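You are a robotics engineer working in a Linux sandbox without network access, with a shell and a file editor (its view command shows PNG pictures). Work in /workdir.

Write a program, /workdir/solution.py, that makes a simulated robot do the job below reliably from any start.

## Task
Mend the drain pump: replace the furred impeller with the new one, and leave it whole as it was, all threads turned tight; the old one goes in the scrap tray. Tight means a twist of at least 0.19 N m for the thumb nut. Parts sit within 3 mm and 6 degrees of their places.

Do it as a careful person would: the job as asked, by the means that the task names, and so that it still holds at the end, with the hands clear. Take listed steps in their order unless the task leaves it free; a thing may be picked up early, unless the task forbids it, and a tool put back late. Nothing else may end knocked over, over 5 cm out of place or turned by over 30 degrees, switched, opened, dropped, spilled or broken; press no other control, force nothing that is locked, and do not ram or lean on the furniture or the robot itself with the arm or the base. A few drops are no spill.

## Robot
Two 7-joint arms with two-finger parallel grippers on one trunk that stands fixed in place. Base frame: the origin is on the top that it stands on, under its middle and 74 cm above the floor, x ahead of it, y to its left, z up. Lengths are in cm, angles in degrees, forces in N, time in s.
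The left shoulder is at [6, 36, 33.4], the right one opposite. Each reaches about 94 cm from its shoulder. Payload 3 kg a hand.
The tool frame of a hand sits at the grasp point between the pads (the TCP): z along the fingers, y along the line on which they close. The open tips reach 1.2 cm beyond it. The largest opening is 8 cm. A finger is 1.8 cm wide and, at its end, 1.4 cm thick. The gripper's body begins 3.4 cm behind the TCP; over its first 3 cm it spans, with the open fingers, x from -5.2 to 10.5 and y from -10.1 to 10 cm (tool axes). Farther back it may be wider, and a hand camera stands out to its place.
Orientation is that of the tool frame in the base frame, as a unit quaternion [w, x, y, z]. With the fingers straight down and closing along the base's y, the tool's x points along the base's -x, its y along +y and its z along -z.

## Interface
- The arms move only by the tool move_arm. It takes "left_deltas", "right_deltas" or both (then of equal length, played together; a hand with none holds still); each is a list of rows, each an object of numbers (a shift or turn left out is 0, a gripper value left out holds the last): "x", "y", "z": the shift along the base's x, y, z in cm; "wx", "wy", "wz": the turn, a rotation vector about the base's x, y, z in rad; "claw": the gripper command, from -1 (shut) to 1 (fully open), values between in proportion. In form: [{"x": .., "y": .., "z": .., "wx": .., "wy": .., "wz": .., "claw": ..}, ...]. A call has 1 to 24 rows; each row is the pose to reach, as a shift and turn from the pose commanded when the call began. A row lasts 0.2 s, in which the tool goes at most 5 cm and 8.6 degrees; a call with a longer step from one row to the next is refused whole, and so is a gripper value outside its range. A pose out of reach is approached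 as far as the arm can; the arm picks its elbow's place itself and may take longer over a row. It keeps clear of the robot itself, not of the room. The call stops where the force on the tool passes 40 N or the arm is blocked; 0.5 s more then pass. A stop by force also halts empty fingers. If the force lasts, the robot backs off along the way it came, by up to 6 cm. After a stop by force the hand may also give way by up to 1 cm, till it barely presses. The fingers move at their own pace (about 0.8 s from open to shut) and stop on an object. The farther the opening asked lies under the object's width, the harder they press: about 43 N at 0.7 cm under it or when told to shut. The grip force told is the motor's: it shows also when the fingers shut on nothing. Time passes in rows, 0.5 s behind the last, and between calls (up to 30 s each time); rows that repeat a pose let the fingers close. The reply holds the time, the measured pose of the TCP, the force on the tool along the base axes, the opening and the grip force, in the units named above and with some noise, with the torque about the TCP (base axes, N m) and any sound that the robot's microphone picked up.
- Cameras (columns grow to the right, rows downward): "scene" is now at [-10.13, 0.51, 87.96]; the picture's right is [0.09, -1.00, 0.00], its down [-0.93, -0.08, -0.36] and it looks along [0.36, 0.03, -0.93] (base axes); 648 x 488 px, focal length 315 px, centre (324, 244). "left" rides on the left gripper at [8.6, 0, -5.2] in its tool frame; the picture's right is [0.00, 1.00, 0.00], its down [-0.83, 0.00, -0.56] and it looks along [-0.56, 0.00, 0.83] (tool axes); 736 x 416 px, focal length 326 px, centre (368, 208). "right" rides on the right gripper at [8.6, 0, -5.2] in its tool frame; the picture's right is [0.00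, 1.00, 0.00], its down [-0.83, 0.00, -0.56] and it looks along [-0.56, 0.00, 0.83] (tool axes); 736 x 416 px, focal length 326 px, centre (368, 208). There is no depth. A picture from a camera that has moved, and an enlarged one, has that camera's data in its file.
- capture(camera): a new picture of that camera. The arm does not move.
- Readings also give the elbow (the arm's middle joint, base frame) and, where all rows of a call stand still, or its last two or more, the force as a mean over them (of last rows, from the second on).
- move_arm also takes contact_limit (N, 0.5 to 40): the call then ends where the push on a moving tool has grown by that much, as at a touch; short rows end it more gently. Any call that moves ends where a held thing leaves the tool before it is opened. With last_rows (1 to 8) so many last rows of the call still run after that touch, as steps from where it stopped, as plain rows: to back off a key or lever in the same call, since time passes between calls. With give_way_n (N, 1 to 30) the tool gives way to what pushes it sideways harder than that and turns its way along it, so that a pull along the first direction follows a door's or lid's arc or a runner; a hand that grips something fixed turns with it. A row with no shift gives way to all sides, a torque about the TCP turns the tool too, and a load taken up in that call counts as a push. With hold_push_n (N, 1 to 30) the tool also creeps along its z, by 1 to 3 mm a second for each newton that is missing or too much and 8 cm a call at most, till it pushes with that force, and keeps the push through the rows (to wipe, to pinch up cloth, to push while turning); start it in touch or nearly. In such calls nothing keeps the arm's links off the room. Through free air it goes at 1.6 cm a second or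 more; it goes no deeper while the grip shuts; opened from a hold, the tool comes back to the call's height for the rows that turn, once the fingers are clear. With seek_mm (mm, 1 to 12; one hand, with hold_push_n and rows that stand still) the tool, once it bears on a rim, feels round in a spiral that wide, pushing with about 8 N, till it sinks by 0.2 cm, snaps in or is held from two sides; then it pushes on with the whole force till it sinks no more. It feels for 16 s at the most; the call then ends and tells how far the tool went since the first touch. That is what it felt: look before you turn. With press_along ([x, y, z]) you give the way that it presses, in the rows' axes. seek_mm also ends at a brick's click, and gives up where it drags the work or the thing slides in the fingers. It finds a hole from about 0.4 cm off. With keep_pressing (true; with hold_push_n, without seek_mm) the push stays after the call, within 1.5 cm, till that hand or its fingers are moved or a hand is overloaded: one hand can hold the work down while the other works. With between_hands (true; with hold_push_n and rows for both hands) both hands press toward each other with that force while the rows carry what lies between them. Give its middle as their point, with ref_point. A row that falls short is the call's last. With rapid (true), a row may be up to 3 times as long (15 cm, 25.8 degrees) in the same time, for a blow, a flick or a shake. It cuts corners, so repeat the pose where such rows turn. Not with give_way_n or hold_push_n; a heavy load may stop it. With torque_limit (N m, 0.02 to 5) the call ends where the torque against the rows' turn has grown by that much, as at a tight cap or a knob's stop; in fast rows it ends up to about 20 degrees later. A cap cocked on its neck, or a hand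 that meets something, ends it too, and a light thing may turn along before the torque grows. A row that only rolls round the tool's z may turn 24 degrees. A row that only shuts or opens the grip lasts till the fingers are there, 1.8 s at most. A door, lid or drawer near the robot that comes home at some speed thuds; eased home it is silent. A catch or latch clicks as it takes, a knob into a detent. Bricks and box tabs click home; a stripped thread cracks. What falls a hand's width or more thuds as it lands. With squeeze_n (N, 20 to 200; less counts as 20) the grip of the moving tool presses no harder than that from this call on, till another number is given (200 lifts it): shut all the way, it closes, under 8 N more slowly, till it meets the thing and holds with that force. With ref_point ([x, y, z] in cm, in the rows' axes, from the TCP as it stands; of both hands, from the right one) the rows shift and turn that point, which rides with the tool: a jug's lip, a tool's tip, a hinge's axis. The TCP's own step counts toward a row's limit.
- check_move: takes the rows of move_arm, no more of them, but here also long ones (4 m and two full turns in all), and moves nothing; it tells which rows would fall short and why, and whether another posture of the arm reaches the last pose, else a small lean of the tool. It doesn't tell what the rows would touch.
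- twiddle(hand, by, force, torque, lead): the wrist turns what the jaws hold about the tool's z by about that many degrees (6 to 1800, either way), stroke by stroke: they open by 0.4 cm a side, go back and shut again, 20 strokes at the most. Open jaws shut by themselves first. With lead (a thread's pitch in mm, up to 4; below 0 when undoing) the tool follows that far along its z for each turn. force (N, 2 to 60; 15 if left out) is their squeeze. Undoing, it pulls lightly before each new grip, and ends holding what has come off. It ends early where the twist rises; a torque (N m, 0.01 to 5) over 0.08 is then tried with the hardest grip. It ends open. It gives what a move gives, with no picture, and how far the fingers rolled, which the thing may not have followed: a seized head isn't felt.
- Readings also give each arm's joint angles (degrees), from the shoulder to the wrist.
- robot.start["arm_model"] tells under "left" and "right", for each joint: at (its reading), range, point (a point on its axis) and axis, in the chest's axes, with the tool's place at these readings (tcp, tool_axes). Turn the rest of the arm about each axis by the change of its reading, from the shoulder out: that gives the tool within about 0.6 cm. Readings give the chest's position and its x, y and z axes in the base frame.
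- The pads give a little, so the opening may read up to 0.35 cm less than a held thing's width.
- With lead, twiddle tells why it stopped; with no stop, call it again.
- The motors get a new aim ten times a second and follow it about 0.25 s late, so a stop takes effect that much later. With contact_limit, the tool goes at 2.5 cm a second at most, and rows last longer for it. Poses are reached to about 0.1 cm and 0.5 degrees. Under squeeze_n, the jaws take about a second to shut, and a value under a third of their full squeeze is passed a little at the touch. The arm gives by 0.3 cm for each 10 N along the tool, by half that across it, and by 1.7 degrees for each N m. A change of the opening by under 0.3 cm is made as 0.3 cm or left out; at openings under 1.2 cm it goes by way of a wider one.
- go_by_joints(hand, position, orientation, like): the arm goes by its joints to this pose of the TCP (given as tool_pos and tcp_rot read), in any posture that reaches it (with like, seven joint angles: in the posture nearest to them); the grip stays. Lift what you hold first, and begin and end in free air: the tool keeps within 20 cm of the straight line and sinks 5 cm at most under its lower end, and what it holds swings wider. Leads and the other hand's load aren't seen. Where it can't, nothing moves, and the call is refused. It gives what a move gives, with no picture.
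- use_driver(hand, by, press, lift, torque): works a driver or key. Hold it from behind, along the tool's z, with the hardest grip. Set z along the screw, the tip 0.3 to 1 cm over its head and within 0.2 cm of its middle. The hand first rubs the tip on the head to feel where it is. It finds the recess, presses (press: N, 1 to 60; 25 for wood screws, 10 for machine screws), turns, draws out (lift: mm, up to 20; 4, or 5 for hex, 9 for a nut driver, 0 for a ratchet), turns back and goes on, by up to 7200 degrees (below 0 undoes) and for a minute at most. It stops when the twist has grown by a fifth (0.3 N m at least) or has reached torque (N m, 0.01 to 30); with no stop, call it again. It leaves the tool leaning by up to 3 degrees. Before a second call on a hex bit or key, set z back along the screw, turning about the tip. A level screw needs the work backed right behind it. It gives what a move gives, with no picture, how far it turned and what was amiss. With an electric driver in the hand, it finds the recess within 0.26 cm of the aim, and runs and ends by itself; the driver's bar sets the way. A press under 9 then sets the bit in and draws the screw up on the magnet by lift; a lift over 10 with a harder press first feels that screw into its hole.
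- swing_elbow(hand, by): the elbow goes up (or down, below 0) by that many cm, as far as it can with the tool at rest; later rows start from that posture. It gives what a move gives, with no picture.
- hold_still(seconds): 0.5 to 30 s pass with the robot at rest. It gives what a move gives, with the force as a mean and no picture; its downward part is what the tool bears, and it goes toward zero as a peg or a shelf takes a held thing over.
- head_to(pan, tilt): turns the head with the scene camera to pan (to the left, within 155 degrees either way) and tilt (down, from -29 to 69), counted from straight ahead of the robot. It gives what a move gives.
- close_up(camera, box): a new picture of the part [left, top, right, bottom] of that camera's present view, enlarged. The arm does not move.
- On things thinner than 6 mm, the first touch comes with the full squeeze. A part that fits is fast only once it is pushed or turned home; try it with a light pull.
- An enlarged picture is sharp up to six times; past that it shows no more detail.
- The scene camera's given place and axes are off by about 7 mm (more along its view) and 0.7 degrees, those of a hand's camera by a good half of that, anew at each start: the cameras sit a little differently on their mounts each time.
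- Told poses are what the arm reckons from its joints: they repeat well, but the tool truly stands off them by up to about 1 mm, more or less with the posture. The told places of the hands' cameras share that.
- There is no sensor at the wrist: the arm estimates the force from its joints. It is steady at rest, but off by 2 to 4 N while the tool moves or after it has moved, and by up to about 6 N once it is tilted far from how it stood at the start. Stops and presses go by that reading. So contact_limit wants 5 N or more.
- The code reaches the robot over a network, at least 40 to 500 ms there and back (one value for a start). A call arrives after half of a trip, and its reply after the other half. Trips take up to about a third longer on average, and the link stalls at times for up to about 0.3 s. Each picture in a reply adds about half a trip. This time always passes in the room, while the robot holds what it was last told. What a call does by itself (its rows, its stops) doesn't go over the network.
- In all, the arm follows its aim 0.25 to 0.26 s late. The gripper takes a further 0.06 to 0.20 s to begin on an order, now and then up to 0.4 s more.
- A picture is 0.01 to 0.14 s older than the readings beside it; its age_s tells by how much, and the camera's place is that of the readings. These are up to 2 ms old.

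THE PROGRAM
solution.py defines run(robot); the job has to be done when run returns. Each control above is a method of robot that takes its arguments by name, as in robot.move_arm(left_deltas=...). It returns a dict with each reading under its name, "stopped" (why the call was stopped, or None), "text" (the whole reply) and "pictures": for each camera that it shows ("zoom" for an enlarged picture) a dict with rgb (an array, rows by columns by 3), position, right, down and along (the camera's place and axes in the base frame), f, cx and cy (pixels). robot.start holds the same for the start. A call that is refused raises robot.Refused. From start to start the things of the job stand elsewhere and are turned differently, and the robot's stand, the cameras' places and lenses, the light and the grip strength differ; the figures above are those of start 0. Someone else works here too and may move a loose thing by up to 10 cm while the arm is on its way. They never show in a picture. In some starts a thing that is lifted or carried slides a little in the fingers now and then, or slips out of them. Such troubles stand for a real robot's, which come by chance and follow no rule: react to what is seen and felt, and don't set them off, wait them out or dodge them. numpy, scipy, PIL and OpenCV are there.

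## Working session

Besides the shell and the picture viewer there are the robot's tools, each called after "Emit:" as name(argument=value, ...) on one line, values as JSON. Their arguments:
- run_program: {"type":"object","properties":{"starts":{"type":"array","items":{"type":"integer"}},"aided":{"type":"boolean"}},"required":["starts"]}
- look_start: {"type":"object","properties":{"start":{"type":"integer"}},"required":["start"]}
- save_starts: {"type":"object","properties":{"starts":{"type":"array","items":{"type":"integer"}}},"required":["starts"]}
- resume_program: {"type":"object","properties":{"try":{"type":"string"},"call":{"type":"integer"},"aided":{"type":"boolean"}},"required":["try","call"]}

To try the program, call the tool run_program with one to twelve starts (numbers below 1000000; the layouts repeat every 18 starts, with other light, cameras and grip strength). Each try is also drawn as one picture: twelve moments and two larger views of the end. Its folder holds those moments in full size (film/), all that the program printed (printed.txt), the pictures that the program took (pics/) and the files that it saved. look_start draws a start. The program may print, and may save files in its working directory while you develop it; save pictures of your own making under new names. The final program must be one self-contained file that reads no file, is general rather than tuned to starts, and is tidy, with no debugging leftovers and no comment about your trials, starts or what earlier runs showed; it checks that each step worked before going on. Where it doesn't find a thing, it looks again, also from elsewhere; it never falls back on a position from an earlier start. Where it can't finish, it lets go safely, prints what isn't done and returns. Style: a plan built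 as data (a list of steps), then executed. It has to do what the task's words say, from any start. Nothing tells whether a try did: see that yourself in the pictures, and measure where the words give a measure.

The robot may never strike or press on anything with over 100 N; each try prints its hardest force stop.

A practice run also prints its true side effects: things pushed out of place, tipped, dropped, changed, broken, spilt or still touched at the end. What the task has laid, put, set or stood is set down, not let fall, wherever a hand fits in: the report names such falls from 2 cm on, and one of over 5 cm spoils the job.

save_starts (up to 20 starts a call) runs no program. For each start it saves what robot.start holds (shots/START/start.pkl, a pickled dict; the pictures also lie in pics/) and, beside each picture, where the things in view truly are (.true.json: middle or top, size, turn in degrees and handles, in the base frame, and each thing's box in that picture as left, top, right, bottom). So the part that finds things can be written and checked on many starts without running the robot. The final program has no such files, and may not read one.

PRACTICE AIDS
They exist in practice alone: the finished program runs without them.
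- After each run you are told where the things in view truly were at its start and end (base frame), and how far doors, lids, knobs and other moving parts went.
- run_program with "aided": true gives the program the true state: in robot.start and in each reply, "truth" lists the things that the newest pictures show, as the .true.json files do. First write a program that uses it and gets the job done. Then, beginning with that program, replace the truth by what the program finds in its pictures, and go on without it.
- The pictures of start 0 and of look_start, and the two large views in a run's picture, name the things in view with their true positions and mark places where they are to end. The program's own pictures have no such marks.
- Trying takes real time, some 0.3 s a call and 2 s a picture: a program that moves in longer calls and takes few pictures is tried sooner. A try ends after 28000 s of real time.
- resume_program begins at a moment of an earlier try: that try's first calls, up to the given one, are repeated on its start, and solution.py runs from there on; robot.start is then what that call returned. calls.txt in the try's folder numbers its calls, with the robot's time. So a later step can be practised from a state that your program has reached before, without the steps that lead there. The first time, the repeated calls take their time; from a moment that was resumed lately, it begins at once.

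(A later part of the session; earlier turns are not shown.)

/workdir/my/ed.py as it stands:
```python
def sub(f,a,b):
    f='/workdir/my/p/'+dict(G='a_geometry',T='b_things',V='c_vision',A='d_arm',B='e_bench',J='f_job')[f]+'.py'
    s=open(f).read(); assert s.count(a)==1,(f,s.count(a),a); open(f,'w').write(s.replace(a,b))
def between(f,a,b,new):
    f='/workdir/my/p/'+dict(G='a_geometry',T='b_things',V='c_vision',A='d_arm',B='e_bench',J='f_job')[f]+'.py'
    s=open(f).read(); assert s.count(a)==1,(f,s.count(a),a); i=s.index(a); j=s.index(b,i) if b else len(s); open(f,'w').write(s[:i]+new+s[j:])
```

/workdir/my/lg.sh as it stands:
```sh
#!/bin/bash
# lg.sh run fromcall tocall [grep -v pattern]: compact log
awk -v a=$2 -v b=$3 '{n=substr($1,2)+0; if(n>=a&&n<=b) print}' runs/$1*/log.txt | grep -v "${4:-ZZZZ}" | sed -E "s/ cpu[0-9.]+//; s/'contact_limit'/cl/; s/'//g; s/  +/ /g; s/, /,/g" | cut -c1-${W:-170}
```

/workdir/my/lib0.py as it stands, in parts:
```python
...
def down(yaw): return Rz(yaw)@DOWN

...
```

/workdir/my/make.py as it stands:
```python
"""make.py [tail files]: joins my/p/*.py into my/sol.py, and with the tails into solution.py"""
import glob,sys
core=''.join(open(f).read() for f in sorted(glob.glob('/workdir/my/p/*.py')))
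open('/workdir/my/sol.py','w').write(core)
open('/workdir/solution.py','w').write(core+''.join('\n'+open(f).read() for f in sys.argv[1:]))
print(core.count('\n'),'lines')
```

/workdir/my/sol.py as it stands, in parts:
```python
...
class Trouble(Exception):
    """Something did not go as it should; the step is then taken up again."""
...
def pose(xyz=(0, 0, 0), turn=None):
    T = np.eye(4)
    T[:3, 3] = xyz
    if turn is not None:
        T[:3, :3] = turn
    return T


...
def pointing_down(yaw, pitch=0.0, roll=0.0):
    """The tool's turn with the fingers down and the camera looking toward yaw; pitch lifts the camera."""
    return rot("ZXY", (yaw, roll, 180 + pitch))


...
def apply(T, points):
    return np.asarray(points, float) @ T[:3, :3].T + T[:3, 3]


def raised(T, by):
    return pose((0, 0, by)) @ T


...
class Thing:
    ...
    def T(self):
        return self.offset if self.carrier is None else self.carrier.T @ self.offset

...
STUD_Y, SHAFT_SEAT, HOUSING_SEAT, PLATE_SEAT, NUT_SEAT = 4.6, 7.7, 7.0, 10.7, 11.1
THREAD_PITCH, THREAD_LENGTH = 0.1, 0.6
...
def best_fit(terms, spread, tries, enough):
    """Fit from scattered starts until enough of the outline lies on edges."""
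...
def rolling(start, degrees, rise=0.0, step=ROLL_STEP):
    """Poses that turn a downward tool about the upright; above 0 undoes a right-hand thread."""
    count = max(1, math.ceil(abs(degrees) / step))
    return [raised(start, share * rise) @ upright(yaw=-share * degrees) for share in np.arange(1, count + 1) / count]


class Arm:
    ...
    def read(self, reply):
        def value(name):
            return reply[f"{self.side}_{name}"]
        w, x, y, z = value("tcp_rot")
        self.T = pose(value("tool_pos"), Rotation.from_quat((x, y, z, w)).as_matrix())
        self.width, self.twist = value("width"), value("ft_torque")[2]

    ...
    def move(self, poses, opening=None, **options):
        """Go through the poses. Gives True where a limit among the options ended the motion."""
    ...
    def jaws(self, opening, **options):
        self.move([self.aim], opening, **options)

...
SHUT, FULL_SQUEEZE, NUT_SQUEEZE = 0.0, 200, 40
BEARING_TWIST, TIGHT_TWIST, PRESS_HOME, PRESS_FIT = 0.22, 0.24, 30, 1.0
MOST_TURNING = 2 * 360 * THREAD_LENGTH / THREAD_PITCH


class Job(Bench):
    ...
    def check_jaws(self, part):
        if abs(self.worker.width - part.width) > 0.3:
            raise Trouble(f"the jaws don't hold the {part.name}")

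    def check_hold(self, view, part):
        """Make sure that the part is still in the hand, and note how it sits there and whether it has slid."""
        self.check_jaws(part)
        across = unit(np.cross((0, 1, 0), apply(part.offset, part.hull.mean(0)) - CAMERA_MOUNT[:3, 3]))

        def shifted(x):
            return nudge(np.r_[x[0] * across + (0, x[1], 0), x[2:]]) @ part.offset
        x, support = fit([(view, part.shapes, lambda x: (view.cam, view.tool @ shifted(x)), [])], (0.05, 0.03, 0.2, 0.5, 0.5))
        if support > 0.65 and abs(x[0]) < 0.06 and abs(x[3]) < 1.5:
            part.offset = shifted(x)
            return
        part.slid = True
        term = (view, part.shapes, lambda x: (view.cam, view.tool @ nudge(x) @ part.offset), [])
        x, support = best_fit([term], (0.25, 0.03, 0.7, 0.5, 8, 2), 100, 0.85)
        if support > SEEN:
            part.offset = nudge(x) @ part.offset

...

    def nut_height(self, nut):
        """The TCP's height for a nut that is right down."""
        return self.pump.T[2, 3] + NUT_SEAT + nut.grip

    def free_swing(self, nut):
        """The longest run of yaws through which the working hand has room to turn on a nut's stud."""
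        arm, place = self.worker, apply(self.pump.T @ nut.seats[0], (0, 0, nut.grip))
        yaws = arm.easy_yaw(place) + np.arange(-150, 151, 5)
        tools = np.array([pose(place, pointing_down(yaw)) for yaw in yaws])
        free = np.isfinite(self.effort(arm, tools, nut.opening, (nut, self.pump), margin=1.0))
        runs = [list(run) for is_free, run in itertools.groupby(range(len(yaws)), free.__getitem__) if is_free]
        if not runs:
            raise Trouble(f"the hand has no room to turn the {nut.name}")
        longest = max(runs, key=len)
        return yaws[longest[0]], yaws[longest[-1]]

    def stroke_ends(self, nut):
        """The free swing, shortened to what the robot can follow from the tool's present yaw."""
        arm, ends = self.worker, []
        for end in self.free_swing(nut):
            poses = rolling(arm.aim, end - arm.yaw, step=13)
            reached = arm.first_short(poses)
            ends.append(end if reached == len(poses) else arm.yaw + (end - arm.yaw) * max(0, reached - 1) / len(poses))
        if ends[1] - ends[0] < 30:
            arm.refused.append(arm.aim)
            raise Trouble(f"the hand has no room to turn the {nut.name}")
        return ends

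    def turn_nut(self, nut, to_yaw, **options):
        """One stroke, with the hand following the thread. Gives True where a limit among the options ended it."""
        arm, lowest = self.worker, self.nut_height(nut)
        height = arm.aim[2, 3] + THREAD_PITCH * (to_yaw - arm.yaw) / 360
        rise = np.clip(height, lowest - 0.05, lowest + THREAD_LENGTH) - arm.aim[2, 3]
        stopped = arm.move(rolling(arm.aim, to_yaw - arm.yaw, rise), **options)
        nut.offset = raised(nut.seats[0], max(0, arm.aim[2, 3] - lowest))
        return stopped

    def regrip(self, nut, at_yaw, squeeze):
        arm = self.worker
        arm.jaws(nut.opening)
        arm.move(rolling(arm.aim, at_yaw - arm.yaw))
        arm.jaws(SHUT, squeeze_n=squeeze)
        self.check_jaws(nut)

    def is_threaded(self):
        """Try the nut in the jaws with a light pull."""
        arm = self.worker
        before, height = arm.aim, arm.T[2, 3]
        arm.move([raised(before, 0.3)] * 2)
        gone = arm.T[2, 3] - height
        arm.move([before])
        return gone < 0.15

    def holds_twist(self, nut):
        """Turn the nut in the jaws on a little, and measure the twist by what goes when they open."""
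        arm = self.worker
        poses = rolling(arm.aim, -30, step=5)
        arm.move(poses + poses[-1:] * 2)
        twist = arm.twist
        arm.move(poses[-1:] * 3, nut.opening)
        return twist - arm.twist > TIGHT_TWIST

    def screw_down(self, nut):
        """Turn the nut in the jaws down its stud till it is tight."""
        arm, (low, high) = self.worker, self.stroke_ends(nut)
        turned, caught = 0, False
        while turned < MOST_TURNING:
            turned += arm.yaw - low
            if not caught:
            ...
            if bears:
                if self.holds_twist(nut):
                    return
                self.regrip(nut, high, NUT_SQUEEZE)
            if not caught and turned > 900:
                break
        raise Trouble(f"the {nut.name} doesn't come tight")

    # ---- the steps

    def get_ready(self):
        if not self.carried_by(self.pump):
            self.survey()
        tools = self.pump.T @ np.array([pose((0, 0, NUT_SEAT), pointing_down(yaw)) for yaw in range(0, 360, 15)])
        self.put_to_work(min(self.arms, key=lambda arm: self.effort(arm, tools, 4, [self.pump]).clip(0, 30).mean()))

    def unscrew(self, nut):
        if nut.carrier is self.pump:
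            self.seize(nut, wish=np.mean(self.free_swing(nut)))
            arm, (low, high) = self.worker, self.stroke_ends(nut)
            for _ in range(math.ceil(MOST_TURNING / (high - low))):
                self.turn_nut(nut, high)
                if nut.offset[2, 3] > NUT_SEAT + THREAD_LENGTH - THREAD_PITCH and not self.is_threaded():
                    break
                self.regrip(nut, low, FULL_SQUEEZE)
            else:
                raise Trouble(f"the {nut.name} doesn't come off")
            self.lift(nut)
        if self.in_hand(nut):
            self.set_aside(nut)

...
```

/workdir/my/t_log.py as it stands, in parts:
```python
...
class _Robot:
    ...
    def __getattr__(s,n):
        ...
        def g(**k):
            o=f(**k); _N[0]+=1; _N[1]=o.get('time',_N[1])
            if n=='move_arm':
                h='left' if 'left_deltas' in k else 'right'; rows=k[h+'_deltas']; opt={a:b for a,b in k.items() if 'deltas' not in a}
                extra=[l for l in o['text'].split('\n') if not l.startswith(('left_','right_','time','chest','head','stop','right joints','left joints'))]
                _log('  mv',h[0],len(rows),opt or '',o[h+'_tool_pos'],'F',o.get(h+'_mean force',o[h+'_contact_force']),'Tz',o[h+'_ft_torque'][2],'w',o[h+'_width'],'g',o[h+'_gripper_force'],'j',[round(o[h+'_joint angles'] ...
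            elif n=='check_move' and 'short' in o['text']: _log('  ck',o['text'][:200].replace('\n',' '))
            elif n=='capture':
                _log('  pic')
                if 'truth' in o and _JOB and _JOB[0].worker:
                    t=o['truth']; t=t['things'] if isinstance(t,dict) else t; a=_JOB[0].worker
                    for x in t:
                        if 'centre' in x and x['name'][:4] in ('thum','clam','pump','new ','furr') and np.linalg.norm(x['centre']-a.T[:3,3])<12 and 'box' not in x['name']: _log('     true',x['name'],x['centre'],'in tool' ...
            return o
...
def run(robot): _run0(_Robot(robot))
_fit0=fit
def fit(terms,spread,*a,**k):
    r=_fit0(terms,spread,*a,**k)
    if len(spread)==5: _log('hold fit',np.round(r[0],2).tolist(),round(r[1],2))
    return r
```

View /workdir/my/v.png

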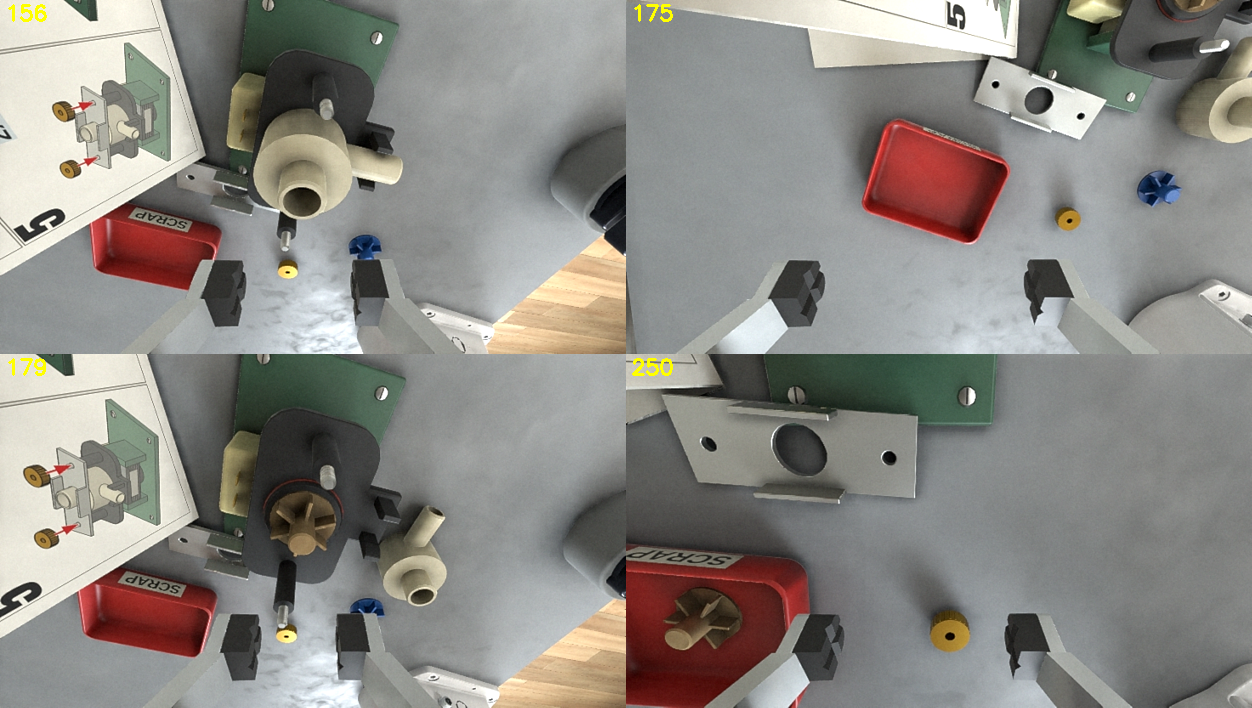

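```bash
cd /workdir
python3 - <<'EOF'
import sys; sys.path.insert(0,'my')
from ed import *
between('J','    def nut_height(self, nut):','    def free_swing','''    def nut_tool(self, nut, yaw):
        return pose(apply(nut.T, (0, 0, nut.grip)), pointing_down(yaw))

''')
sub('J','if ends[1] - ends[0] < 30:','if ends[1] - ends[0] < LEAST_STROKE:')
between('J','    def turn_nut(self','    # ---- the steps','''    def turn_nut(self, nut, to_yaw, **options):
        """One stroke, with the hand following the thread. Gives True where a limit among the options ended it."""
        arm, from_yaw, out = self.worker, self.worker.yaw, thread_left(nut)

        def out_at(yaw):
            return np.clip(out + THREAD_PITCH * (yaw - from_yaw) / 360, 0, THREAD_LENGTH)
        stopped = arm.move(rolling(arm.aim, to_yaw - from_yaw, out_at(to_yaw) - out), **options)
        nut.offset = raised(nut.seats[0], out_at(arm.yaw))
        return stopped

    def regrip(self, nut, at_yaw):
        arm = self.worker
        arm.jaws(nut.opening)
        arm.move(rolling(self.nut_tool(nut, arm.yaw), at_yaw - arm.yaw))
        arm.jaws(SHUT, squeeze_n=NUT_SQUEEZE)
        self.check_jaws(nut)

    def is_threaded(self):
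        """Try the nut in the jaws with a light pull."""
        arm, height = self.worker, self.worker.T[2, 3]
        rest = raised(arm.aim, height - arm.aim[2, 3])
        arm.move([raised(rest, 0.33)] * 2)
        gone = arm.T[2, 3] - height
        arm.move([rest])
        return gone < 0.13

    def holds_twist(self, nut):
        """Turn on in small steps till the twist reads high, and measure it by what goes when the jaws open."""
        arm = self.worker
        for _ in range(LEAST_STROKE // 3):
            arm.move(rolling(arm.aim, -3) * 2)
            if arm.twist > BEARING_TWIST:
                break
        twist = arm.twist
        arm.move([arm.aim] * 3, nut.opening)
        return twist - arm.twist > TIGHT_TWIST

    def catch_thread(self, nut, low, high):
        """Turn the nut on the stud's tip under a light push till it holds."""
        arm = self.worker
        for _ in range(1 + math.ceil(720 / (high - low))):
            arm.move([raised(arm.aim, -0.12)], squeeze_n=NUT_SQUEEZE)
            arm.move(rolling(arm.aim, low - arm.yaw), torque_limit=BEARING_TWIST)
            if self.is_threaded():
                return
            self.regrip(nut, high)
        raise Trouble(f"the {nut.name} doesn't catch its thread")

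    def screw_down(self, nut):
        """Turn the nut in the jaws down its stud till it is tight."""
        arm, (low, high) = self.worker, self.stroke_ends(nut)
        self.catch_thread(nut, low, high)
        for _ in range(6 + math.ceil(MOST_TURNING / (high - low))):
            if arm.yaw - low < LEAST_STROKE:
                self.regrip(nut, high)
            from_yaw = arm.yaw
            bears = self.turn_nut(nut, low, torque_limit=BEARING_TWIST)
            if thread_left(nut) < 0.01 or bears and (thread_left(nut) < 0.12 or from_yaw - arm.yaw < 30):
                self.regrip(nut, max(arm.yaw, low + LEAST_STROKE))
                if self.holds_twist(nut):
                    return
                self.regrip(nut, high)
        raise Trouble(f"the {nut.name} doesn't come tight")

''')
sub('J','''BEARING_TWIST, TIGHT_TWIST, PRESS_HOME, PRESS_FIT = 0.22, 0.24, 30, 1.0
MOST_TURNING = 2 * 360 * THREAD_LENGTH / THREAD_PITCH
''','''BEARING_TWIST, TIGHT_TWIST, PRESS_HOME, PRESS_FIT = 0.29, 0.24, 30, 1.0
LEAST_STROKE, MOST_TURNING = 39, 2 * 360 * THREAD_LENGTH / THREAD_PITCH


def thread_left(nut):
    """How far a nut on its stud is from being right down."""
    return nut.offset[2, 3] - NUT_SEAT
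''')
sub('J','''nut.offset[2, 3] > NUT_SEAT + THREAD_LENGTH - THREAD_PITCH and''','''thread_left(nut) > THREAD_LENGTH - THREAD_PITCH and''')
sub('J','self.regrip(nut, low, FULL_SQUEEZE)','self.regrip(nut, low)')
sub('J','''        x, support = fit([(view, part.shapes, lambda x: (view.cam, view.tool @ shifted(x)), [])], (0.05, 0.03, 0.2, 0.5, 0.5))
''','''        term = (view, part.shapes, lambda x: (view.cam, view.tool @ shifted(x)), [])
        x, support = best_fit([term], (0.05, 0.03, 0.2, 0.5, 8), 8, 0.82)
''')
s=open('my/t_log.py').read()
s=s[:s.index('_fit0=fit')]
s=s.replace("""and np.linalg.norm(x['centre']-a.T[:3,3])<12 and 'box' not in x['name']:""","""and (np.linalg.norm(x['centre']-a.T[:3,3]-a.T[:3,2]*4)<4.5 or x['tilt']>3) and 'box' not in x['name']:""")
open('my/t_log.py','w').write(s)
EOF
python3 my/make.py my/t_log.py
```

```text
1359 lines
```

Emit:
run_program(starts=[0,2,3,5,6,7,8,9,12,14,15,17], aided=true)

```text
start 0: the program ran to its end; ended at 372 s after 192 calls; force stops 1, the hardest at 40 N; side effects: none; picture: runs/027_start0/film.png
truly, at the start (base frame, cm): new impeller middle [27.7, -6.1, 1.3], turned -73.0 degrees; pump housing middle [24.4, 7.0, 9.9], turned -90.0 degrees; clamp plate middle [26.0, 7.0, 11.6], turned -90.0 degrees; thumb nut middle [26.0, 11.6, 11.8], turned -90.0 degrees; thumb nut middle [26.0, 2.4, 11.8], turned -90.0 degrees; scrap tray top [17.4, 22.6, 0.4], turned -74.0 degrees; pump spares box middle [59.0, -43.0, 6.0], turned -99.0 degrees; drain pump leaflet middle [48.5, 3.0, 13.3], turned -82.0 degrees
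truly, at the end (base frame, cm): new impeller middle [27.7, -6.1, 1.3], turned -73.0 degrees; pump housing middle [24.4, 7.0, 9.9], turned -90.0 degrees; clamp plate middle [26.1, 7.1, 11.6], turned -90.0 degrees; thumb nut middle [29.0, 28.0, 0.7], turned -45.0 degrees; thumb nut middle [35.0, -11.0, 0.7], turned 124.0 degrees; furred impeller middle [26.0, 7.0, 9.0], turned -90.0 degrees; scrap tray top [17.4, 22.6, 0.4], turned -74.0 degrees
take off clamp plate: the right arm was stopped: stopped in row 3 (right hand): the held thing left the tool; the commanded pose is now the measured one
take off pump housing: the fingers touched something on the way down to the pump housing
take off pump housing: the fingers touched something on the way down to the pump housing
take off pump housing: the fingers touched something on the way down to the pump housing
take off pump housing: the right arm was stopped: stopped in row 5 (right hand): the force on the tool passed its limit at 40 N (the readings are from after the stop); the commanded pose is now the measured one
take off pump housing: the fingers touched something on the way down to the pump housing
Not done: take off pump housing, look at scrap tray, scrap furred impeller, look at new impeller, press on new impeller, seat pump housing, seat clamp plate, screw on left nut, screw on right nut, stand clear

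start 2: the program ran to its end; ended at 727 s after 382 calls; force stops 0; side effects: none; picture: runs/027_start2/film.png
truly, at the start (base frame, cm): new impeller middle [23.9, -19.5, 1.3], turned 52.0 degrees; pump housing middle [37.0, -23.8, 9.9], turned -45.0 degrees; clamp plate middle [38.2, -22.6, 11.6], turned -45.0 degrees; thumb nut middle [34.9, -19.4, 11.8], turned -45.0 degrees; thumb nut middle [41.4, -25.9, 11.8], turned -45.0 degrees; drain pump leaflet middle [67.6, -7.8, 13.3], turned -35.0 degrees
truly, at the end (base frame, cm): pump housing middle [37.1, -23.7, 9.9], turned -46.0 degrees; clamp plate middle [38.3, -22.6, 11.6], turned -45.0 degrees; thumb nut middle [34.9, -19.4, 11.8], turned -105.0 degrees; thumb nut middle [41.4, -25.9, 11.8], turned -119.0 degrees; furred impeller middle [14.9, -9.2, 1.7], turned -128.0 degrees; scrap tray top [12.5, -7.4, 0.4], turned -42.0 degrees
take off pump housing: the pump housing isn't seen where it was left
The pump is mended.

start 3: the program ran to its end; ended at 834 s after 442 calls; force stops 1, the hardest at 40 N; side effects: none; picture: runs/027_start3/film.png
truly, at the start (base frame, cm): new impeller middle [12.0, 16.5, 1.3], turned -49.0 degrees; pump housing middle [24.4, 7.0, 9.9], turned -90.0 degrees; clamp plate middle [26.0, 7.0, 11.6], turned -90.0 degrees; thumb nut middle [26.0, 11.6, 11.8], turned -90.0 degrees; thumb nut middle [26.0, 2.4, 11.8], turned -90.0 degrees; scrap tray top [28.7, 30.9, 0.4], turned 162.0 degrees; drain pump leaflet middle [48.8, 17.2, 13.3], turned -90.0 degrees; scrap tray middle [28.7, 30.9, 1.5], turned 162.0 degrees
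truly, at the end (base frame, cm): new impeller middle [26.0, 7.0, 9.0], turned -30.0 degrees; pump housing middle [24.4, 7.0, 9.9], turned -90.0 degrees; clamp plate middle [25.9, 6.9, 11.6], turned -90.0 degrees; thumb nut middle [26.0, 11.6, 11.8], turned -130.0 degrees; thumb nut middle [26.0, 2.4, 11.8], turned -126.0 degrees; furred impeller middle [29.1, 31.0, 1.7], turned -78.0 degrees; scrap tray top [28.7, 30.9, 0.4], turned 162.0 degrees
unscrew right nut: the right arm was stopped: stopped in row 8 (right hand): the force on the tool passed its limit at 40 N (the readings are from after the stop); the commanded pose is now the measured one
The pump is mended.

start 5: the program ran to its end; ended at 214 s after 122 calls; force stops 0; side effects: none; picture: runs/027_start5/film.png
truly, at the start (base frame, cm): new impeller middle [4.7, -9.8, 1.3], turned -49.0 degrees; pump housing middle [11.6, -1.7, 9.9], turned -135.0 degrees; clamp plate middle [12.7, -2.8, 11.6], turned -135.0 degrees; thumb nut middle [16.0, 0.4, 11.8], turned -135.0 degrees; thumb nut middle [9.5, -6.1, 11.8], turned -135.0 degrees; scrap tray top [31.9, 11.3, 0.4], turned 77.0 degrees; drain pump leaflet middle [39.5, -18.1, 13.3], turned -150.0 degrees; scrap tray middle [31.9, 11.3, 1.5], turned 77.0 degrees
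truly, at the end (base frame, cm): new impeller middle [4.7, -9.8, 1.3], turned -49.0 degrees; pump housing middle [11.6, -1.7, 9.9], turned -135.0 degrees; clamp plate middle [12.7, -2.8, 11.6], turned -134.0 degrees; thumb nut middle [30.8, -5.8, 0.7], turned -147.0 degrees; thumb nut middle [9.5, -6.1, 11.8], turned -134.0 degrees; scrap tray top [31.9, 11.3, 0.4], turned 77.0 degrees; drain pump leaflet middle [39.5, -18.1, 13.3], turned -150.0 degrees
unscrew right nut: the left arm was stopped: out of reach
unscrew right nut: no hand can get at the right nut
unscrew right nut: the hand has no room to turn the right nut
unscrew right nut: the hand has no room to turn the right nut
unscrew right nut: the hand has no room to turn the right nut
Not done: unscrew right nut, take off clamp plate, take off pump housing, look at scrap tray, scrap furred impeller, look at new impeller, press on new impeller, seat pump housing, seat clamp plate, screw on left nut, screw on right nut, stand clear

start 6: the program ran to its end; ended at 203 s after 106 calls; force stops 0; side effects: none; picture: runs/027_start6/film.png
truly, at the start (base frame, cm): new impeller middle [19.6, 28.1, 1.3], turned -154.0 degrees; pump housing middle [19.4, -3.0, 9.9], turned -90.0 degrees; clamp plate middle [21.0, -3.0, 11.6], turned -90.0 degrees; thumb nut middle [21.0, 1.6, 11.8], turned -90.0 degrees; thumb nut middle [21.0, -7.6, 11.8], turned -90.0 degrees; scrap tray top [34.7, 18.6, 0.4], turned 46.0 degrees; drain pump leaflet middle [51.2, -16.0, 13.3], turned -79.0 degrees
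truly, at the end (base frame, cm): new impeller middle [19.6, 28.1, 1.3], turned -154.0 degrees; pump housing middle [19.4, -3.0, 9.9], turned -90.0 degrees; clamp plate middle [21.0, -3.0, 11.6], turned -91.0 degrees; thumb nut middle [21.0, 1.6, 12.0], turned -92.0 degrees; thumb nut middle [21.0, -7.6, 11.8], turned -90.0 degrees; scrap tray top [34.7, 18.6, 0.4], turned 46.0 degrees
unscrew left nut: a move was refused: row 1 steps farther than a row can; nothing moved
unscrew left nut: a move was refused: row 1 steps farther than a row can; nothing moved
unscrew left nut: a move was refused: row 1 steps farther than a row can; nothing moved
unscrew left nut: a move was refused: row 1 steps farther than a row can; nothing moved
unscrew left nut: a move was refused: row 1 steps farther than a row can; nothing moved
Not done: unscrew left nut, unscrew right nut, take off clamp plate, take off pump housing, look at scrap tray, scrap furred impeller, look at new impeller, press on new impeller, seat pump housing, seat clamp plate, screw on left nut, screw on right nut, stand clear

start 7: the program ran to its end; ended at 696 s after 421 calls; force stops 1, the hardest at 40 N; side effects: none; picture: runs/027_start7/film.png
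truly, at the start (base frame, cm): new impeller middle [34.5, 4.3, 1.3], turned -129.0 degrees; pump housing middle [29.4, 17.0, 9.9], turned -90.0 degrees; clamp plate middle [31.0, 17.0, 11.6], turned -90.0 degrees; thumb nut middle [31.0, 21.6, 11.8], turned -90.0 degrees; thumb nut middle [31.0, 12.4, 11.8], turned -90.0 degrees; scrap tray top [26.6, 34.2, 0.4], turned -91.0 degrees; drain pump leaflet middle [50.0, 10.1, 13.3], turned -95.0 degrees; scrap tray middle [26.6, 34.2, 1.5], turned -91.0 degrees
truly, at the end (base frame, cm): new impeller middle [31.0, 17.0, 9.0], turned 30.0 degrees; pump housing middle [29.4, 17.0, 9.9], turned -90.0 degrees; clamp plate middle [31.0, 16.9, 11.6], turned -89.0 degrees; thumb nut middle [31.0, 21.6, 11.8], turned 142.0 degrees; thumb nut middle [31.0, 12.4, 11.8], turned -162.0 degrees; furred impeller middle [28.3, 33.9, 1.7], turned -63.0 degrees; scrap tray top [26.6, 34.2, 0.4], turned -91.0 degrees
unscrew right nut: the right arm was stopped: stopped in row 8 (right hand): the force on the tool passed its limit at 40 N (the readings are from after the stop); the commanded pose is now the measured one
The pump is mended.

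start 8: the program ran to its end; ended at 378 s after 225 calls; force stops 0; side effects: none; picture: runs/027_start8/film.png
truly, at the start (base frame, cm): new impeller middle [19.2, 16.9, 1.3], turned -76.0 degrees; pump housing middle [29.4, 7.0, 9.9], turned -90.0 degrees; clamp plate middle [31.0, 7.0, 11.6], turned -90.0 degrees; thumb nut middle [31.0, 11.6, 11.8], turned -90.0 degrees; thumb nut middle [31.0, 2.4, 11.8], turned -90.0 degrees; scrap tray top [49.6, 35.2, 0.4], turned -122.0 degrees; drain pump leaflet middle [54.0, -2.1, 13.3], turned -88.0 degrees; scrap tray middle [49.6, 35.2, 1.5], turned -122.0 degrees
truly, at the end (base frame, cm): new impeller middle [19.2, 16.9, 1.3], turned -76.0 degrees; pump housing middle [40.0, 23.6, 2.9], turned 180.0 degrees; clamp plate middle [10.1, 16.0, 0.9], turned -60.0 degrees; thumb nut middle [34.0, -7.9, 0.7], turned -177.0 degrees; thumb nut middle [31.0, 25.0, 0.7], turned -122.0 degrees; furred impeller middle [31.0, 7.0, 9.0], turned -90.0 degrees; scrap tray top [49.6, 35.2, 0.4], turned -122.0 degrees
scrap furred impeller: the left arm has no clear way
scrap furred impeller: the furred impeller isn't seen on the pump
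scrap furred impeller: the furred impeller isn't seen on the pump
scrap furred impeller: the furred impeller isn't seen on the pump
scrap furred impeller: the furred impeller isn't seen on the pump
Not done: scrap furred impeller, look at new impeller, press on new impeller, seat pump housing, seat clamp plate, screw on left nut, screw on right nut, stand clear

start 9: the program ran to its end; ended at 819 s after 409 calls; force stops 0; side effects: none; picture: runs/027_start9/film.png
truly, at the start (base frame, cm): new impeller middle [35.3, 18.1, 1.3], turned -10.0 degrees; pump housing middle [29.4, 7.0, 9.9], turned -90.0 degrees; clamp plate middle [31.0, 7.0, 11.6], turned -90.0 degrees; thumb nut middle [31.0, 11.6, 11.8], turned -90.0 degrees; thumb nut middle [31.0, 2.4, 11.8], turned -90.0 degrees; scrap tray top [17.2, 13.9, 0.4], turned 113.0 degrees; drain pump leaflet middle [56.9, 19.4, 13.3], turned -78.0 degrees
truly, at the end (base frame, cm): new impeller middle [31.0, 7.0, 9.0], turned -90.0 degrees; pump housing middle [29.4, 6.9, 9.9], turned -90.0 degrees; clamp plate middle [31.0, 6.9, 11.6], turned -89.0 degrees; thumb nut middle [31.0, 11.6, 11.8], turned -169.0 degrees; thumb nut middle [31.0, 2.4, 11.8], turned -173.0 degrees; furred impeller middle [16.4, 16.5, 1.7], turned -102.0 degrees; scrap tray top [17.2, 13.9, 0.4], turned 113.0 degrees
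The pump is mended.

start 12: the program ran to its end; ended at 623 s after 391 calls; force stops 0; side effects: none; picture: runs/027_start12/film.png
truly, at the start (base frame, cm): new impeller middle [34.0, 4.4, 1.3], turned -56.0 degrees; pump housing middle [24.4, 2.0, 9.9], turned -90.0 degrees; clamp plate middle [26.0, 2.0, 11.6], turned -90.0 degrees; thumb nut middle [26.0, 6.6, 11.8], turned -90.0 degrees; thumb nut middle [26.0, -2.6, 11.8], turned -90.0 degrees; scrap tray top [18.8, 16.7, 0.4], turned -120.0 degrees; drain pump leaflet middle [55.3, 8.4, 13.3], turned -87.0 degrees
truly, at the end (base frame, cm): new impeller middle [26.0, 2.0, 9.0], turned -150.0 degrees; pump housing middle [24.4, 2.0, 9.9], turned -90.0 degrees; clamp plate middle [25.9, 1.9, 11.6], turned -90.0 degrees; thumb nut middle [26.0, 6.6, 11.8], turned -105.0 degrees; thumb nut middle [26.0, -2.6, 11.8], turned -170.0 degrees; furred impeller middle [19.9, 15.9, 1.7], turned -62.0 degrees; scrap tray top [18.8, 16.7, 0.4], turned -120.0 degrees
The pump is mended.

start 14: the program ran to its end; ended at 531 s after 315 calls; force stops 1, the hardest at 40 N; side effects: none; picture: runs/027_start14/film.png
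truly, at the start (base frame, cm): new impeller middle [19.5, 26.2, 1.3], turned 94.0 degrees; pump housing middle [29.4, 7.0, 9.9], turned -90.0 degrees; clamp plate middle [31.0, 7.0, 11.6], turned -90.0 degrees; thumb nut middle [31.0, 11.6, 11.8], turned -90.0 degrees; thumb nut middle [31.0, 2.4, 11.8], turned -90.0 degrees; furred impeller middle [31.0, 7.0, 9.0], turned -90.0 degrees; scrap tray top [25.9, 40.2, 0.4], turned -99.0 degrees; drain pump leaflet middle [61.7, 13.6, 13.3], turned -81.0 degrees; scrap tray middle [25.9, 40.2, 1.5], turned -99.0 degrees
truly, at the end (base frame, cm): new impeller middle [31.0, 7.0, 9.0], turned 30.0 degrees; pump housing middle [29.4, 7.0, 9.9], turned -90.0 degrees; clamp plate middle [31.0, 7.0, 11.6], turned -91.0 degrees; thumb nut middle [39.9, 1.2, 0.7], turned -148.0 degrees; thumb nut middle [40.0, -8.1, 0.7], turned -153.0 degrees; furred impeller middle [26.7, 37.3, 1.7], turned -73.0 degrees; scrap tray top [25.9, 40.2, 0.4], turned -99.0 degrees
unscrew left nut: the right arm was stopped: stopped in row 15 (right hand): the held thing left the tool; the commanded pose is now the measured one
unscrew right nut: the right arm was stopped: stopped in row 8 (right hand): the force on the tool passed its limit at 40 N (the readings are from after the stop); the commanded pose is now the measured one
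screw on left nut: no hand can get at the left nut
screw on left nut: no hand can get at the left nut
screw on left nut: no hand can get at the left nut
screw on left nut: no hand can get at the left nut
screw on left nut: no hand can get at the left nut
Not done: screw on left nut, screw on right nut, stand clear

start 15: the program ran to its end; ended at 680 s after 425 calls; force stops 0; side effects: none; picture: runs/027_start15/film.png
truly, at the start (base frame, cm): pump housing middle [24.4, 2.0, 9.9], turned -90.0 degrees; clamp plate middle [26.0, 2.0, 11.6], turned -90.0 degrees; thumb nut middle [26.0, 6.6, 11.8], turned -90.0 degrees; thumb nut middle [26.0, -2.6, 11.8], turned -90.0 degrees; scrap tray top [36.6, 21.2, 0.4], turned -95.0 degrees; drain pump leaflet middle [56.8, 11.1, 13.3], turned -84.0 degrees; scrap tray middle [36.6, 21.2, 1.5], turned -95.0 degrees
truly, at the end (base frame, cm): new impeller middle [26.0, 2.0, 9.0], turned 90.0 degrees; pump housing middle [24.4, 2.0, 9.9], turned -89.0 degrees; clamp plate middle [26.0, 1.9, 11.6], turned -90.0 degrees; thumb nut middle [26.0, 6.6, 11.8], turned -105.0 degrees; thumb nut middle [26.0, -2.6, 11.8], turned -166.0 degrees; scrap tray top [36.6, 21.2, 0.4], turned -95.0 degrees
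The pump is mended.

start 17: the program ran to its end; ended at 728 s after 474 calls; force stops 0; side effects: none; picture: runs/027_start17/film.png
truly, at the start (base frame, cm): new impeller middle [43.0, 19.3, 1.3], turned 76.0 degrees; pump housing middle [29.4, 2.0, 9.9], turned -90.0 degrees; clamp plate middle [31.0, 2.0, 11.6], turned -90.0 degrees; thumb nut middle [31.0, 6.6, 11.8], turned -90.0 degrees; thumb nut middle [31.0, -2.6, 11.8], turned -90.0 degrees; furred impeller middle [31.0, 2.0, 9.0], turned -90.0 degrees; scrap tray top [36.4, 34.0, 0.4], turned -122.0 degrees; drain pump leaflet middle [61.3, -7.6, 13.3], turned -87.0 degrees; scrap tray middle [36.4, 34.0, 1.5], turned -122.0 degrees
truly, at the end (base frame, cm): new impeller middle [31.0, 2.0, 9.0], turned 90.0 degrees; pump housing middle [29.4, 2.0, 9.9], turned -89.0 degrees; clamp plate middle [31.0, 1.9, 11.6], turned -89.0 degrees; thumb nut middle [31.0, 6.6, 11.8], turned -146.0 degrees; thumb nut middle [31.0, -2.6, 11.8], turned -153.0 degrees; furred impeller middle [35.1, 31.0, 1.7], turned -92.0 degrees; scrap tray top [36.4, 34.0, 0.4], turned -122.0 degrees
seat clamp plate: the right arm was stopped: stopped in row 5 (right hand): the held thing left the tool; the commanded pose is now the measured one
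The pump is mended.
```

```bash
cd /workdir; cat > my/tr.sh <<'EOF'
#!/bin/bash
# tr.sh run nth before after: log around the nth trouble
n=$(grep -n '!!!!' runs/$1/log.txt | sed -n "$2p" | cut -d: -f1); echo "--- $1"
sed -n "$((n-$3)),$((n+$4))p" runs/$1/log.txt | grep -v "${5:-ZZZZ}" | sed -E "s/ cpu[0-9.]+//; s/'contact_limit'/cl/; s/'//g; s/  +/ /g; s/, /,/g" | cut -c1-${W:-165}
EOF
chmod +x my/tr.sh; for s in 3 7 14; do my/tr.sh 027_start$s $([ $s = 14 ] && echo 2 || echo 1) 9 0; done; my/tr.sh 027_start6 1 10 0; my/tr.sh 027_start2 1 10 0
```

```text
--- 027_start3
[128 274s] mv r 3 [25.86,2.53,19.18] F [0.5,-0.6,-2.2] Tz -0.03 w 2.41 g 36.9 j [31,-7,32,-200] e 66 
[131 281s] mv r 21 [37.97,-13.84,7.42] F [-0.9,-1.2,-0.8] Tz 0.1 w 2.41 g 37.5 j [17,9,16,-66] e 63 
[132 281s] pic
[132 281s] true thumb nut [37.9,-13.8,6.7] in tool [-0.06 0.05 0.72] -146.0 0
[132 281s] best_fit [-0.08,0.01,-0.02,-0.22,-0.03] 0.96
[132 281s] best_fit [-0.12,0.01,-0.03,-0.14,-0.8,-0.01] 0.93
[132 281s] check_hold right nut slid=True (-0.14 0.01 1.44 y77.6 l0.8)
[133 284s] mv r 10 {cl: 6} [37.97,-14.08,4.12] F [0.8,-0.8,0.6] Tz 0.06 w 2.41 g 37.3 j [23,16,8,-57] e 62 
[134 287s] mv r 10 {cl: 6} [38.0,-14.01,1.46] F [-0.4,-1.1,1.1] Tz 0.04 w 2.41 g 36.8 j [26,22,4,-55] e 60 row 8 (right hand): the force on the tool passed its limit
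[134 287s] !!!! TROUBLE the right arm was stopped: stopped in row 8 (right hand): the force on the tool passed its limit at 40 N (the readings are from after the sto
--- 027_start7
[129 246s] mv r 7 {cl: 10} [31.01,12.36,15.55] F [2.1,-0.1,0.0] Tz 0.09 w 2.41 g 36.4 j [23,19,40,-181] e 61 
[130 247s] mv r 3 [30.96,12.42,19.07] F [0.8,1.4,-0.8] Tz -0.03 w 2.41 g 36.1 j [20,14,43,-184] e 62 
[133 254s] mv r 18 [15.97,16.98,7.36] F [0.4,0.5,0.0] Tz 0.0 w 2.41 g 35.5 j [61,26,17,-47] e 58 
[134 254s] pic
[134 254s] true thumb nut [15.9,17.0,6.6] in tool [-0.07 0.03 0.76] -116.0 0
[134 254s] best_fit [-0.01,0.0,0.05,-0.05,0.02] 0.93
[134 254s] check_hold right nut slid=False (-0.01 -0.00 1.44 y77.7 l0.1)
[135 256s] mv r 9 {cl: 6} [16.03,17.0,4.14] F [1.6,0.5,0.3] Tz 0.05 w 2.41 g 36.1 j [62,30,15,-45] e 57 
[136 258s] mv r 9 {cl: 6} [15.89,16.99,1.44] F [0.5,-0.1,-0.4] Tz 0.04 w 2.41 g 35.7 j [63,34,14,-44] e 55 row 8 (right hand): the force on the tool passed its limit
[136 258s] !!!! TROUBLE the right arm was stopped: stopped in row 8 (right hand): the force on the tool passed its limit at 40 N (the readings are from after the sto
--- 027_start14
[122 245s] mv r 7 {cl: 10} [31.0,2.45,15.61] F [-0.3,-1.5,-1.1] Tz -0.04 w 2.4 g 41.9 j [19,4,38,-192] e 64 
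[123 246s] mv r 3 [31.01,2.43,19.06] F [-0.7,-0.3,-0.2] Tz -0.1 w 2.4 g 42.1 j [19,-2,38,-196] e 65 
[126 254s] mv r 21 [39.95,-7.98,7.39] F [-0.8,-1.2,-0.7] Tz 0.1 w 2.4 g 42.6 j [23,14,15,-55] e 62 
[127 254s] pic
[127 254s] true thumb nut [40.0,-8.0,6.7] in tool [ 0.03 -0.05 0.69] -152.0 0
[127 254s] best_fit [-0.02,-0.0,-0.03,-0.32,-0.1] 0.96
[127 254s] check_hold right nut slid=False (-0.02 0.00 1.46 y71.9 l0.3)
[128 256s] mv r 9 {cl: 6} [40.05,-7.93,4.16] F [-0.9,-0.4,-0.3] Tz 0.04 w 2.4 g 42.4 j [26,20,10,-50] e 60 
[129 258s] mv r 9 {cl: 6} [39.95,-7.99,1.58] F [0.6,-0.6,1.9] Tz -0.09 w 2.4 g 41.8 j [29,25,7,-48] e 59 row 8 (right hand): the force on the tool passed its limit a
[129 258s] !!!! TROUBLE the right arm was stopped: stopped in row 8 (right hand): the force on the tool passed its limit at 40 N (the readings are from after the sto
--- 027_start6
[32 75s] see_on_pump left nut True (20.97 1.58 10.84 y0.1 l0.0)
[33 79s] mv l 10 {cl: 8.0} [20.99,1.42,15.23] F [0.3,1.7,1.0] Tz -0.01 w 3.04 g 0.1 j [53,-9,15,-42] e 66 
[34 81s] mv l 9 {cl: 8.0} [20.92,1.6,12.34] F [0.6,1.9,1.7] Tz 0.08 w 3.04 g 0.0 j [52,-3,15,-40] e 65 
[35 81s] pic
[35 81s] true thumb nut [21.0,1.6,11.8] in tool [0.02 0.07 0.54] -90.0 0
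[35 81s] best_fit [-0.01,0.01,0.05,-0.07,0.0,-0.05] 0.90
[36 83s] mv l 1 {squeeze_n: 200} [21.0,1.55,12.39] F [0.97,1.88,3.16] Tz 0.18 w 2.41 g 44.0 j [52,-3,15,-40] e 65 
[38 83s] stroke_ends [-261. 39.]
[39 86s] mv l 7 [21.04,1.62,12.43] F [4.2,1.1,1.2] Tz 0.09 w 2.41 g 43.6 j [42,-4,26,104] e 65 
[40 88s] mv l 1 [21.04,1.62,12.43] F [0.56,0.91,-0.74] Tz 0.07 w 3.02 g 0.2 j [42,-4,26,103] e 65 
[40 88s] !!!! TROUBLE a move was refused: row 1 steps farther than a row can; nothing moved
--- 027_start2
[169 340s] best_fit [-0.01,-0.01,0.16,-0.18,0.34] 0.94
[169 340s] check_hold pump housing slid=False (-0.02 -0.02 5.23 y29.9 l0.2)
[170 343s] mv l 10 {cl: 6} [26.2,-31.57,7.89] F [1.0,-0.7,-0.1] Tz -0.03 w 2.47 g 41.0 j [36,60,49,-22] e 44 
[171 346s] mv l 9 {cl: 6} [26.07,-31.57,5.23] F [2.3,-0.2,0.9] Tz 0.0 w 2.47 g 41.2 j [38,62,47,-21] e 43 row 9 (left hand): the force on the tool changed by as much
[172 347s] mv l 1 [26.08,-31.57,5.22] F [2.34,-0.36,0.6] Tz 0.01 w 4.15 g 0.1 j [38,62,47,-21] e 43 
[173 349s] mv l 4 [26.13,-31.53,11.18] F [1.4,-0.2,-0.2] Tz -0.02 w 4.15 g 0.1 j [36,57,50,-22] e 46 
[174 349s] pic
[174 349s] sweep pump housing (26.56 -29.89 0.00 y51.0 l0.0) 0.67
[174 349s] best_fit [-0.14,0.1,-0.0,-0.0,-0.02,-0.17] 0.34
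[174 349s] see_loose pump housing False (26.16 -31.56 0.00 y30.0 l0.0)
[174 349s] !!!! TROUBLE the pump housing isnt seen where it was left
```

```bash
cd /workdir && grep -h "calibrate" runs/027_*/log.txt | cut -c1-120; W=150 my/lg.sh 027_start6 28 32 " pic\|mv\|true"; my/tr.sh 027_start8 1 22 12 " pic\|true" ; SC=0.85 python3 my/show.py 027_start2 2 174; cp my/v.png my/v2.png
```

```text
[28 63s] calibrate right (26.03 7.03 0.03 y0.0 l0.0) [-0.078  0.     0.902] [ 0.228 -0.011 -0.043] cpu2.5
[28 56s] calibrate right (26.00 1.97 0.01 y-0.2 l0.0) [ 0.091  0.009 -0.089] [ 0.07  -0.262  0.273] cpu2.2
[28 61s] calibrate right (31.00 7.01 -0.00 y0.0 l0.0) [-0.133 -0.03   0.011] [ 0.489  0.07  -0.114] cpu2.3
[28 58s] calibrate right (25.96 2.04 0.01 y0.1 l0.0) [-0.157 -0.046 -0.471] [ 0.336 -0.207  0.081] cpu2.3
[28 56s] calibrate right (30.99 2.03 -0.06 y0.1 l0.0) [-0.524  0.172 -0.483] [ 0.486  0.148 -0.129] cpu3.7
[28 66s] calibrate left (38.16 -22.61 -0.03 y45.0 l0.0) [-0.141  0.164 -0.316] [ 0.097 -0.129  0.22 ] cpu2.2
[28 65s] calibrate right (25.94 7.03 -0.01 y0.1 l0.0) [-0.07  -0.023 -0.154] [0.193 0.065 0.114] cpu2.2
[28 58s] calibrate left (12.82 -2.73 -0.10 y-45.0 l0.0) [ 0.277  0.015 -0.13 ] [0.268 0.025 0.083] cpu4.2
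[28 68s] calibrate left (20.98 -3.05 -0.19 y0.1 l0.0) [-0.395  0.429 -0.136] [-0.698  0.192 -0.436] cpu2.3
[28 60s] calibrate right (30.97 17.04 0.02 y0.1 l0.0) [-0.409  0.098 -0.085] [-0.3   -0.006 -0.095] cpu2.3
[28 58s] calibrate right (30.97 7.01 0.03 y0.1 l0.0) [-0.204 -0.345  0.821] [ 0.231  0.028 -0.501] cpu2.7
[195 336s] calibrate left (32.05 6.92 -0.02 y179.9 l0.0) [ 0.08  -0.073  0.777] [ 0.061 -0.013  0.476] cpu3.8
[28 67s] calibrate right (31.00 6.99 0.01 y0.0 l0.0) [-0.232  0.004  0.404] [-0.104 -0.056 -0.028] cpu2.2
[28 68s] best_fit [-0.31,0.53,-0.22,-0.0,-0.0,-0.0] 0.92
[28 68s] sweep pump (21.06 -2.88 0.00 y-1.0 l0.0) 2.23
[28 68s] best_fit [-0.08,-0.11,0.08,-0.7,0.19,-0.43,-0.08,-0.18,-0.19,1.06] 0.87
[28 68s] best_fit [-0.07,-0.12,0.08,-0.77,0.16,-0.4,0.08,0.18,-0.18,1.05] 0.73
[28 68s] calibrate left (20.98 -3.05 -0.19 y0.1 l0.0) [-0.395 0.429 -0.136] [-0.698 0.192 -0.436]
[28 68s] ==== unscrew left nut
[29 68s] choose left nut (left,array([-105.,-0.,0.]))
[32 75s] best_fit [-0.01,0.03,-0.0,-0.0,0.0,0.01] 0.95
[32 75s] refresh_pump (20.97 -3.02 -0.19 y0.1 l0.0)
[32 75s] best_fit [0.01,-0.0,-0.07,0.0,0.01,0.0] 0.96
[32 75s] see_on_pump left nut True (20.97 1.58 10.84 y0.1 l0.0)
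--- 027_start8
[175 309s] see_loose pump housing True (39.97 22.01 0.00 y-89.8 l0.0)
[175 309s] ==== look_at scrap tray
[178 313s] mv r 12 [49.8,26.98,19.6] F [-1.9,1.0,0.7] Tz 0.12 w 8.0 g 0.0 j [49,50,10,-31] e 47 
[179 313s] sweep scrap tray (49.55 34.85 0.00 y57.9 l0.0) 1.00
[179 313s] see_loose scrap tray True (49.55 34.85 0.00 y57.9 l0.0)
[179 313s] ==== scrap furred impeller
[180 313s] ck right hand would fall short: row 4 (row 4: the arm is stretched; short by 1.0 cm and 0.0 degrees; another posture of the arm reaches the last pose)
[182 320s] mv r 22 [30.04,-19.99,45.97] F [-0.3,2.0,0.4] Tz 0.14 w 8.0 g 0.1 j [39,-42,3,-49] e 63 
[185 325s] mv l 24 [42.79,30.8,32.23] F [0.9,1.7,0.0] Tz -0.03 w 8.0 g 0.1 j [43,-29,-29,-26] e 64 
[186 328s] mv l 10 [30.87,9.93,29.16] F [1.1,0.3,0.0] Tz 0.17 w 8.0 g 0.0 j [64,-24,-13,-30] e 66 
[190 331s] mv l 12 [34.06,7.86,20.14] F [-0.5,0.3,0.9] Tz 0.02 w 8.0 g 0.0 j [78,-16,-35,-109] e 66 
[194 336s] mv l 21 [31.02,7.04,20.59] F [1.9,0.4,0.4] Tz -0.01 w 8.0 g 0.1 j [63,-10,-17,28] e 66 
[195 336s] best_fit [0.03,-0.11,0.82,0.0,-0.0,-0.0] 0.84
[195 336s] sweep pump (32.14 6.71 0.00 y-178.0 l0.0) 0.74
[195 336s] best_fit [0.05,0.03,-0.04,0.06,-0.01,0.48,0.08,-0.22,-0.02,-2.06] 0.60
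[195 336s] best_fit [-0.13,-0.01,-0.02,-0.22,0.9,0.16,-0.73,0.06,-0.04,-1.41] 0.59
[195 336s] calibrate left (32.05 6.92 -0.02 y179.9 l0.0) [ 0.08 -0.073 0.777] [ 0.061 -0.013 0.476]
[196 336s] choose furred impeller (left,array([75.,-0.,0.]))
[196 336s] !!!! TROUBLE the left arm has no clear way
[197 341s] mv l 1 [31.02,7.04,20.59] F [1.82,0.39,0.4] Tz -0.01 w 8.0 g 0.1 j [63,-10,-17,28] e 66 
[198 342s] mv l 3 {cl: 15} [31.01,7.05,21.15] F [1.4,0.6,-0.8] Tz -0.08 w 8.0 g 0.0 j [63,-11,-17,28] e 66 
[198 342s] ==== scrap furred impeller
[199 342s] choose furred impeller (left,array([-105.,0.,0.]))
[201 347s] mv l 14 [32.03,7.05,16.36] F [-0.2,-0.9,-0.3] Tz -0.07 w 2.96 g 0.1 j [72,-9,-25,-52] e 66 
[202 347s] best_fit [0.03,0.0,0.0,-0.0,0.0,-0.05] 0.43
[202 347s] refresh_pump (32.05 6.92 -0.02 y179.9 l0.0)
[202 347s] best_fit [-0.01,0.0,-0.17,-0.0,-0.0,4.67] 0.39
[202 347s] see_on_pump furred impeller False (32.05 6.92 7.68 y179.9 l0.0)
[202 347s] !!!! TROUBLE the furred impeller isnt seen on the pump
```

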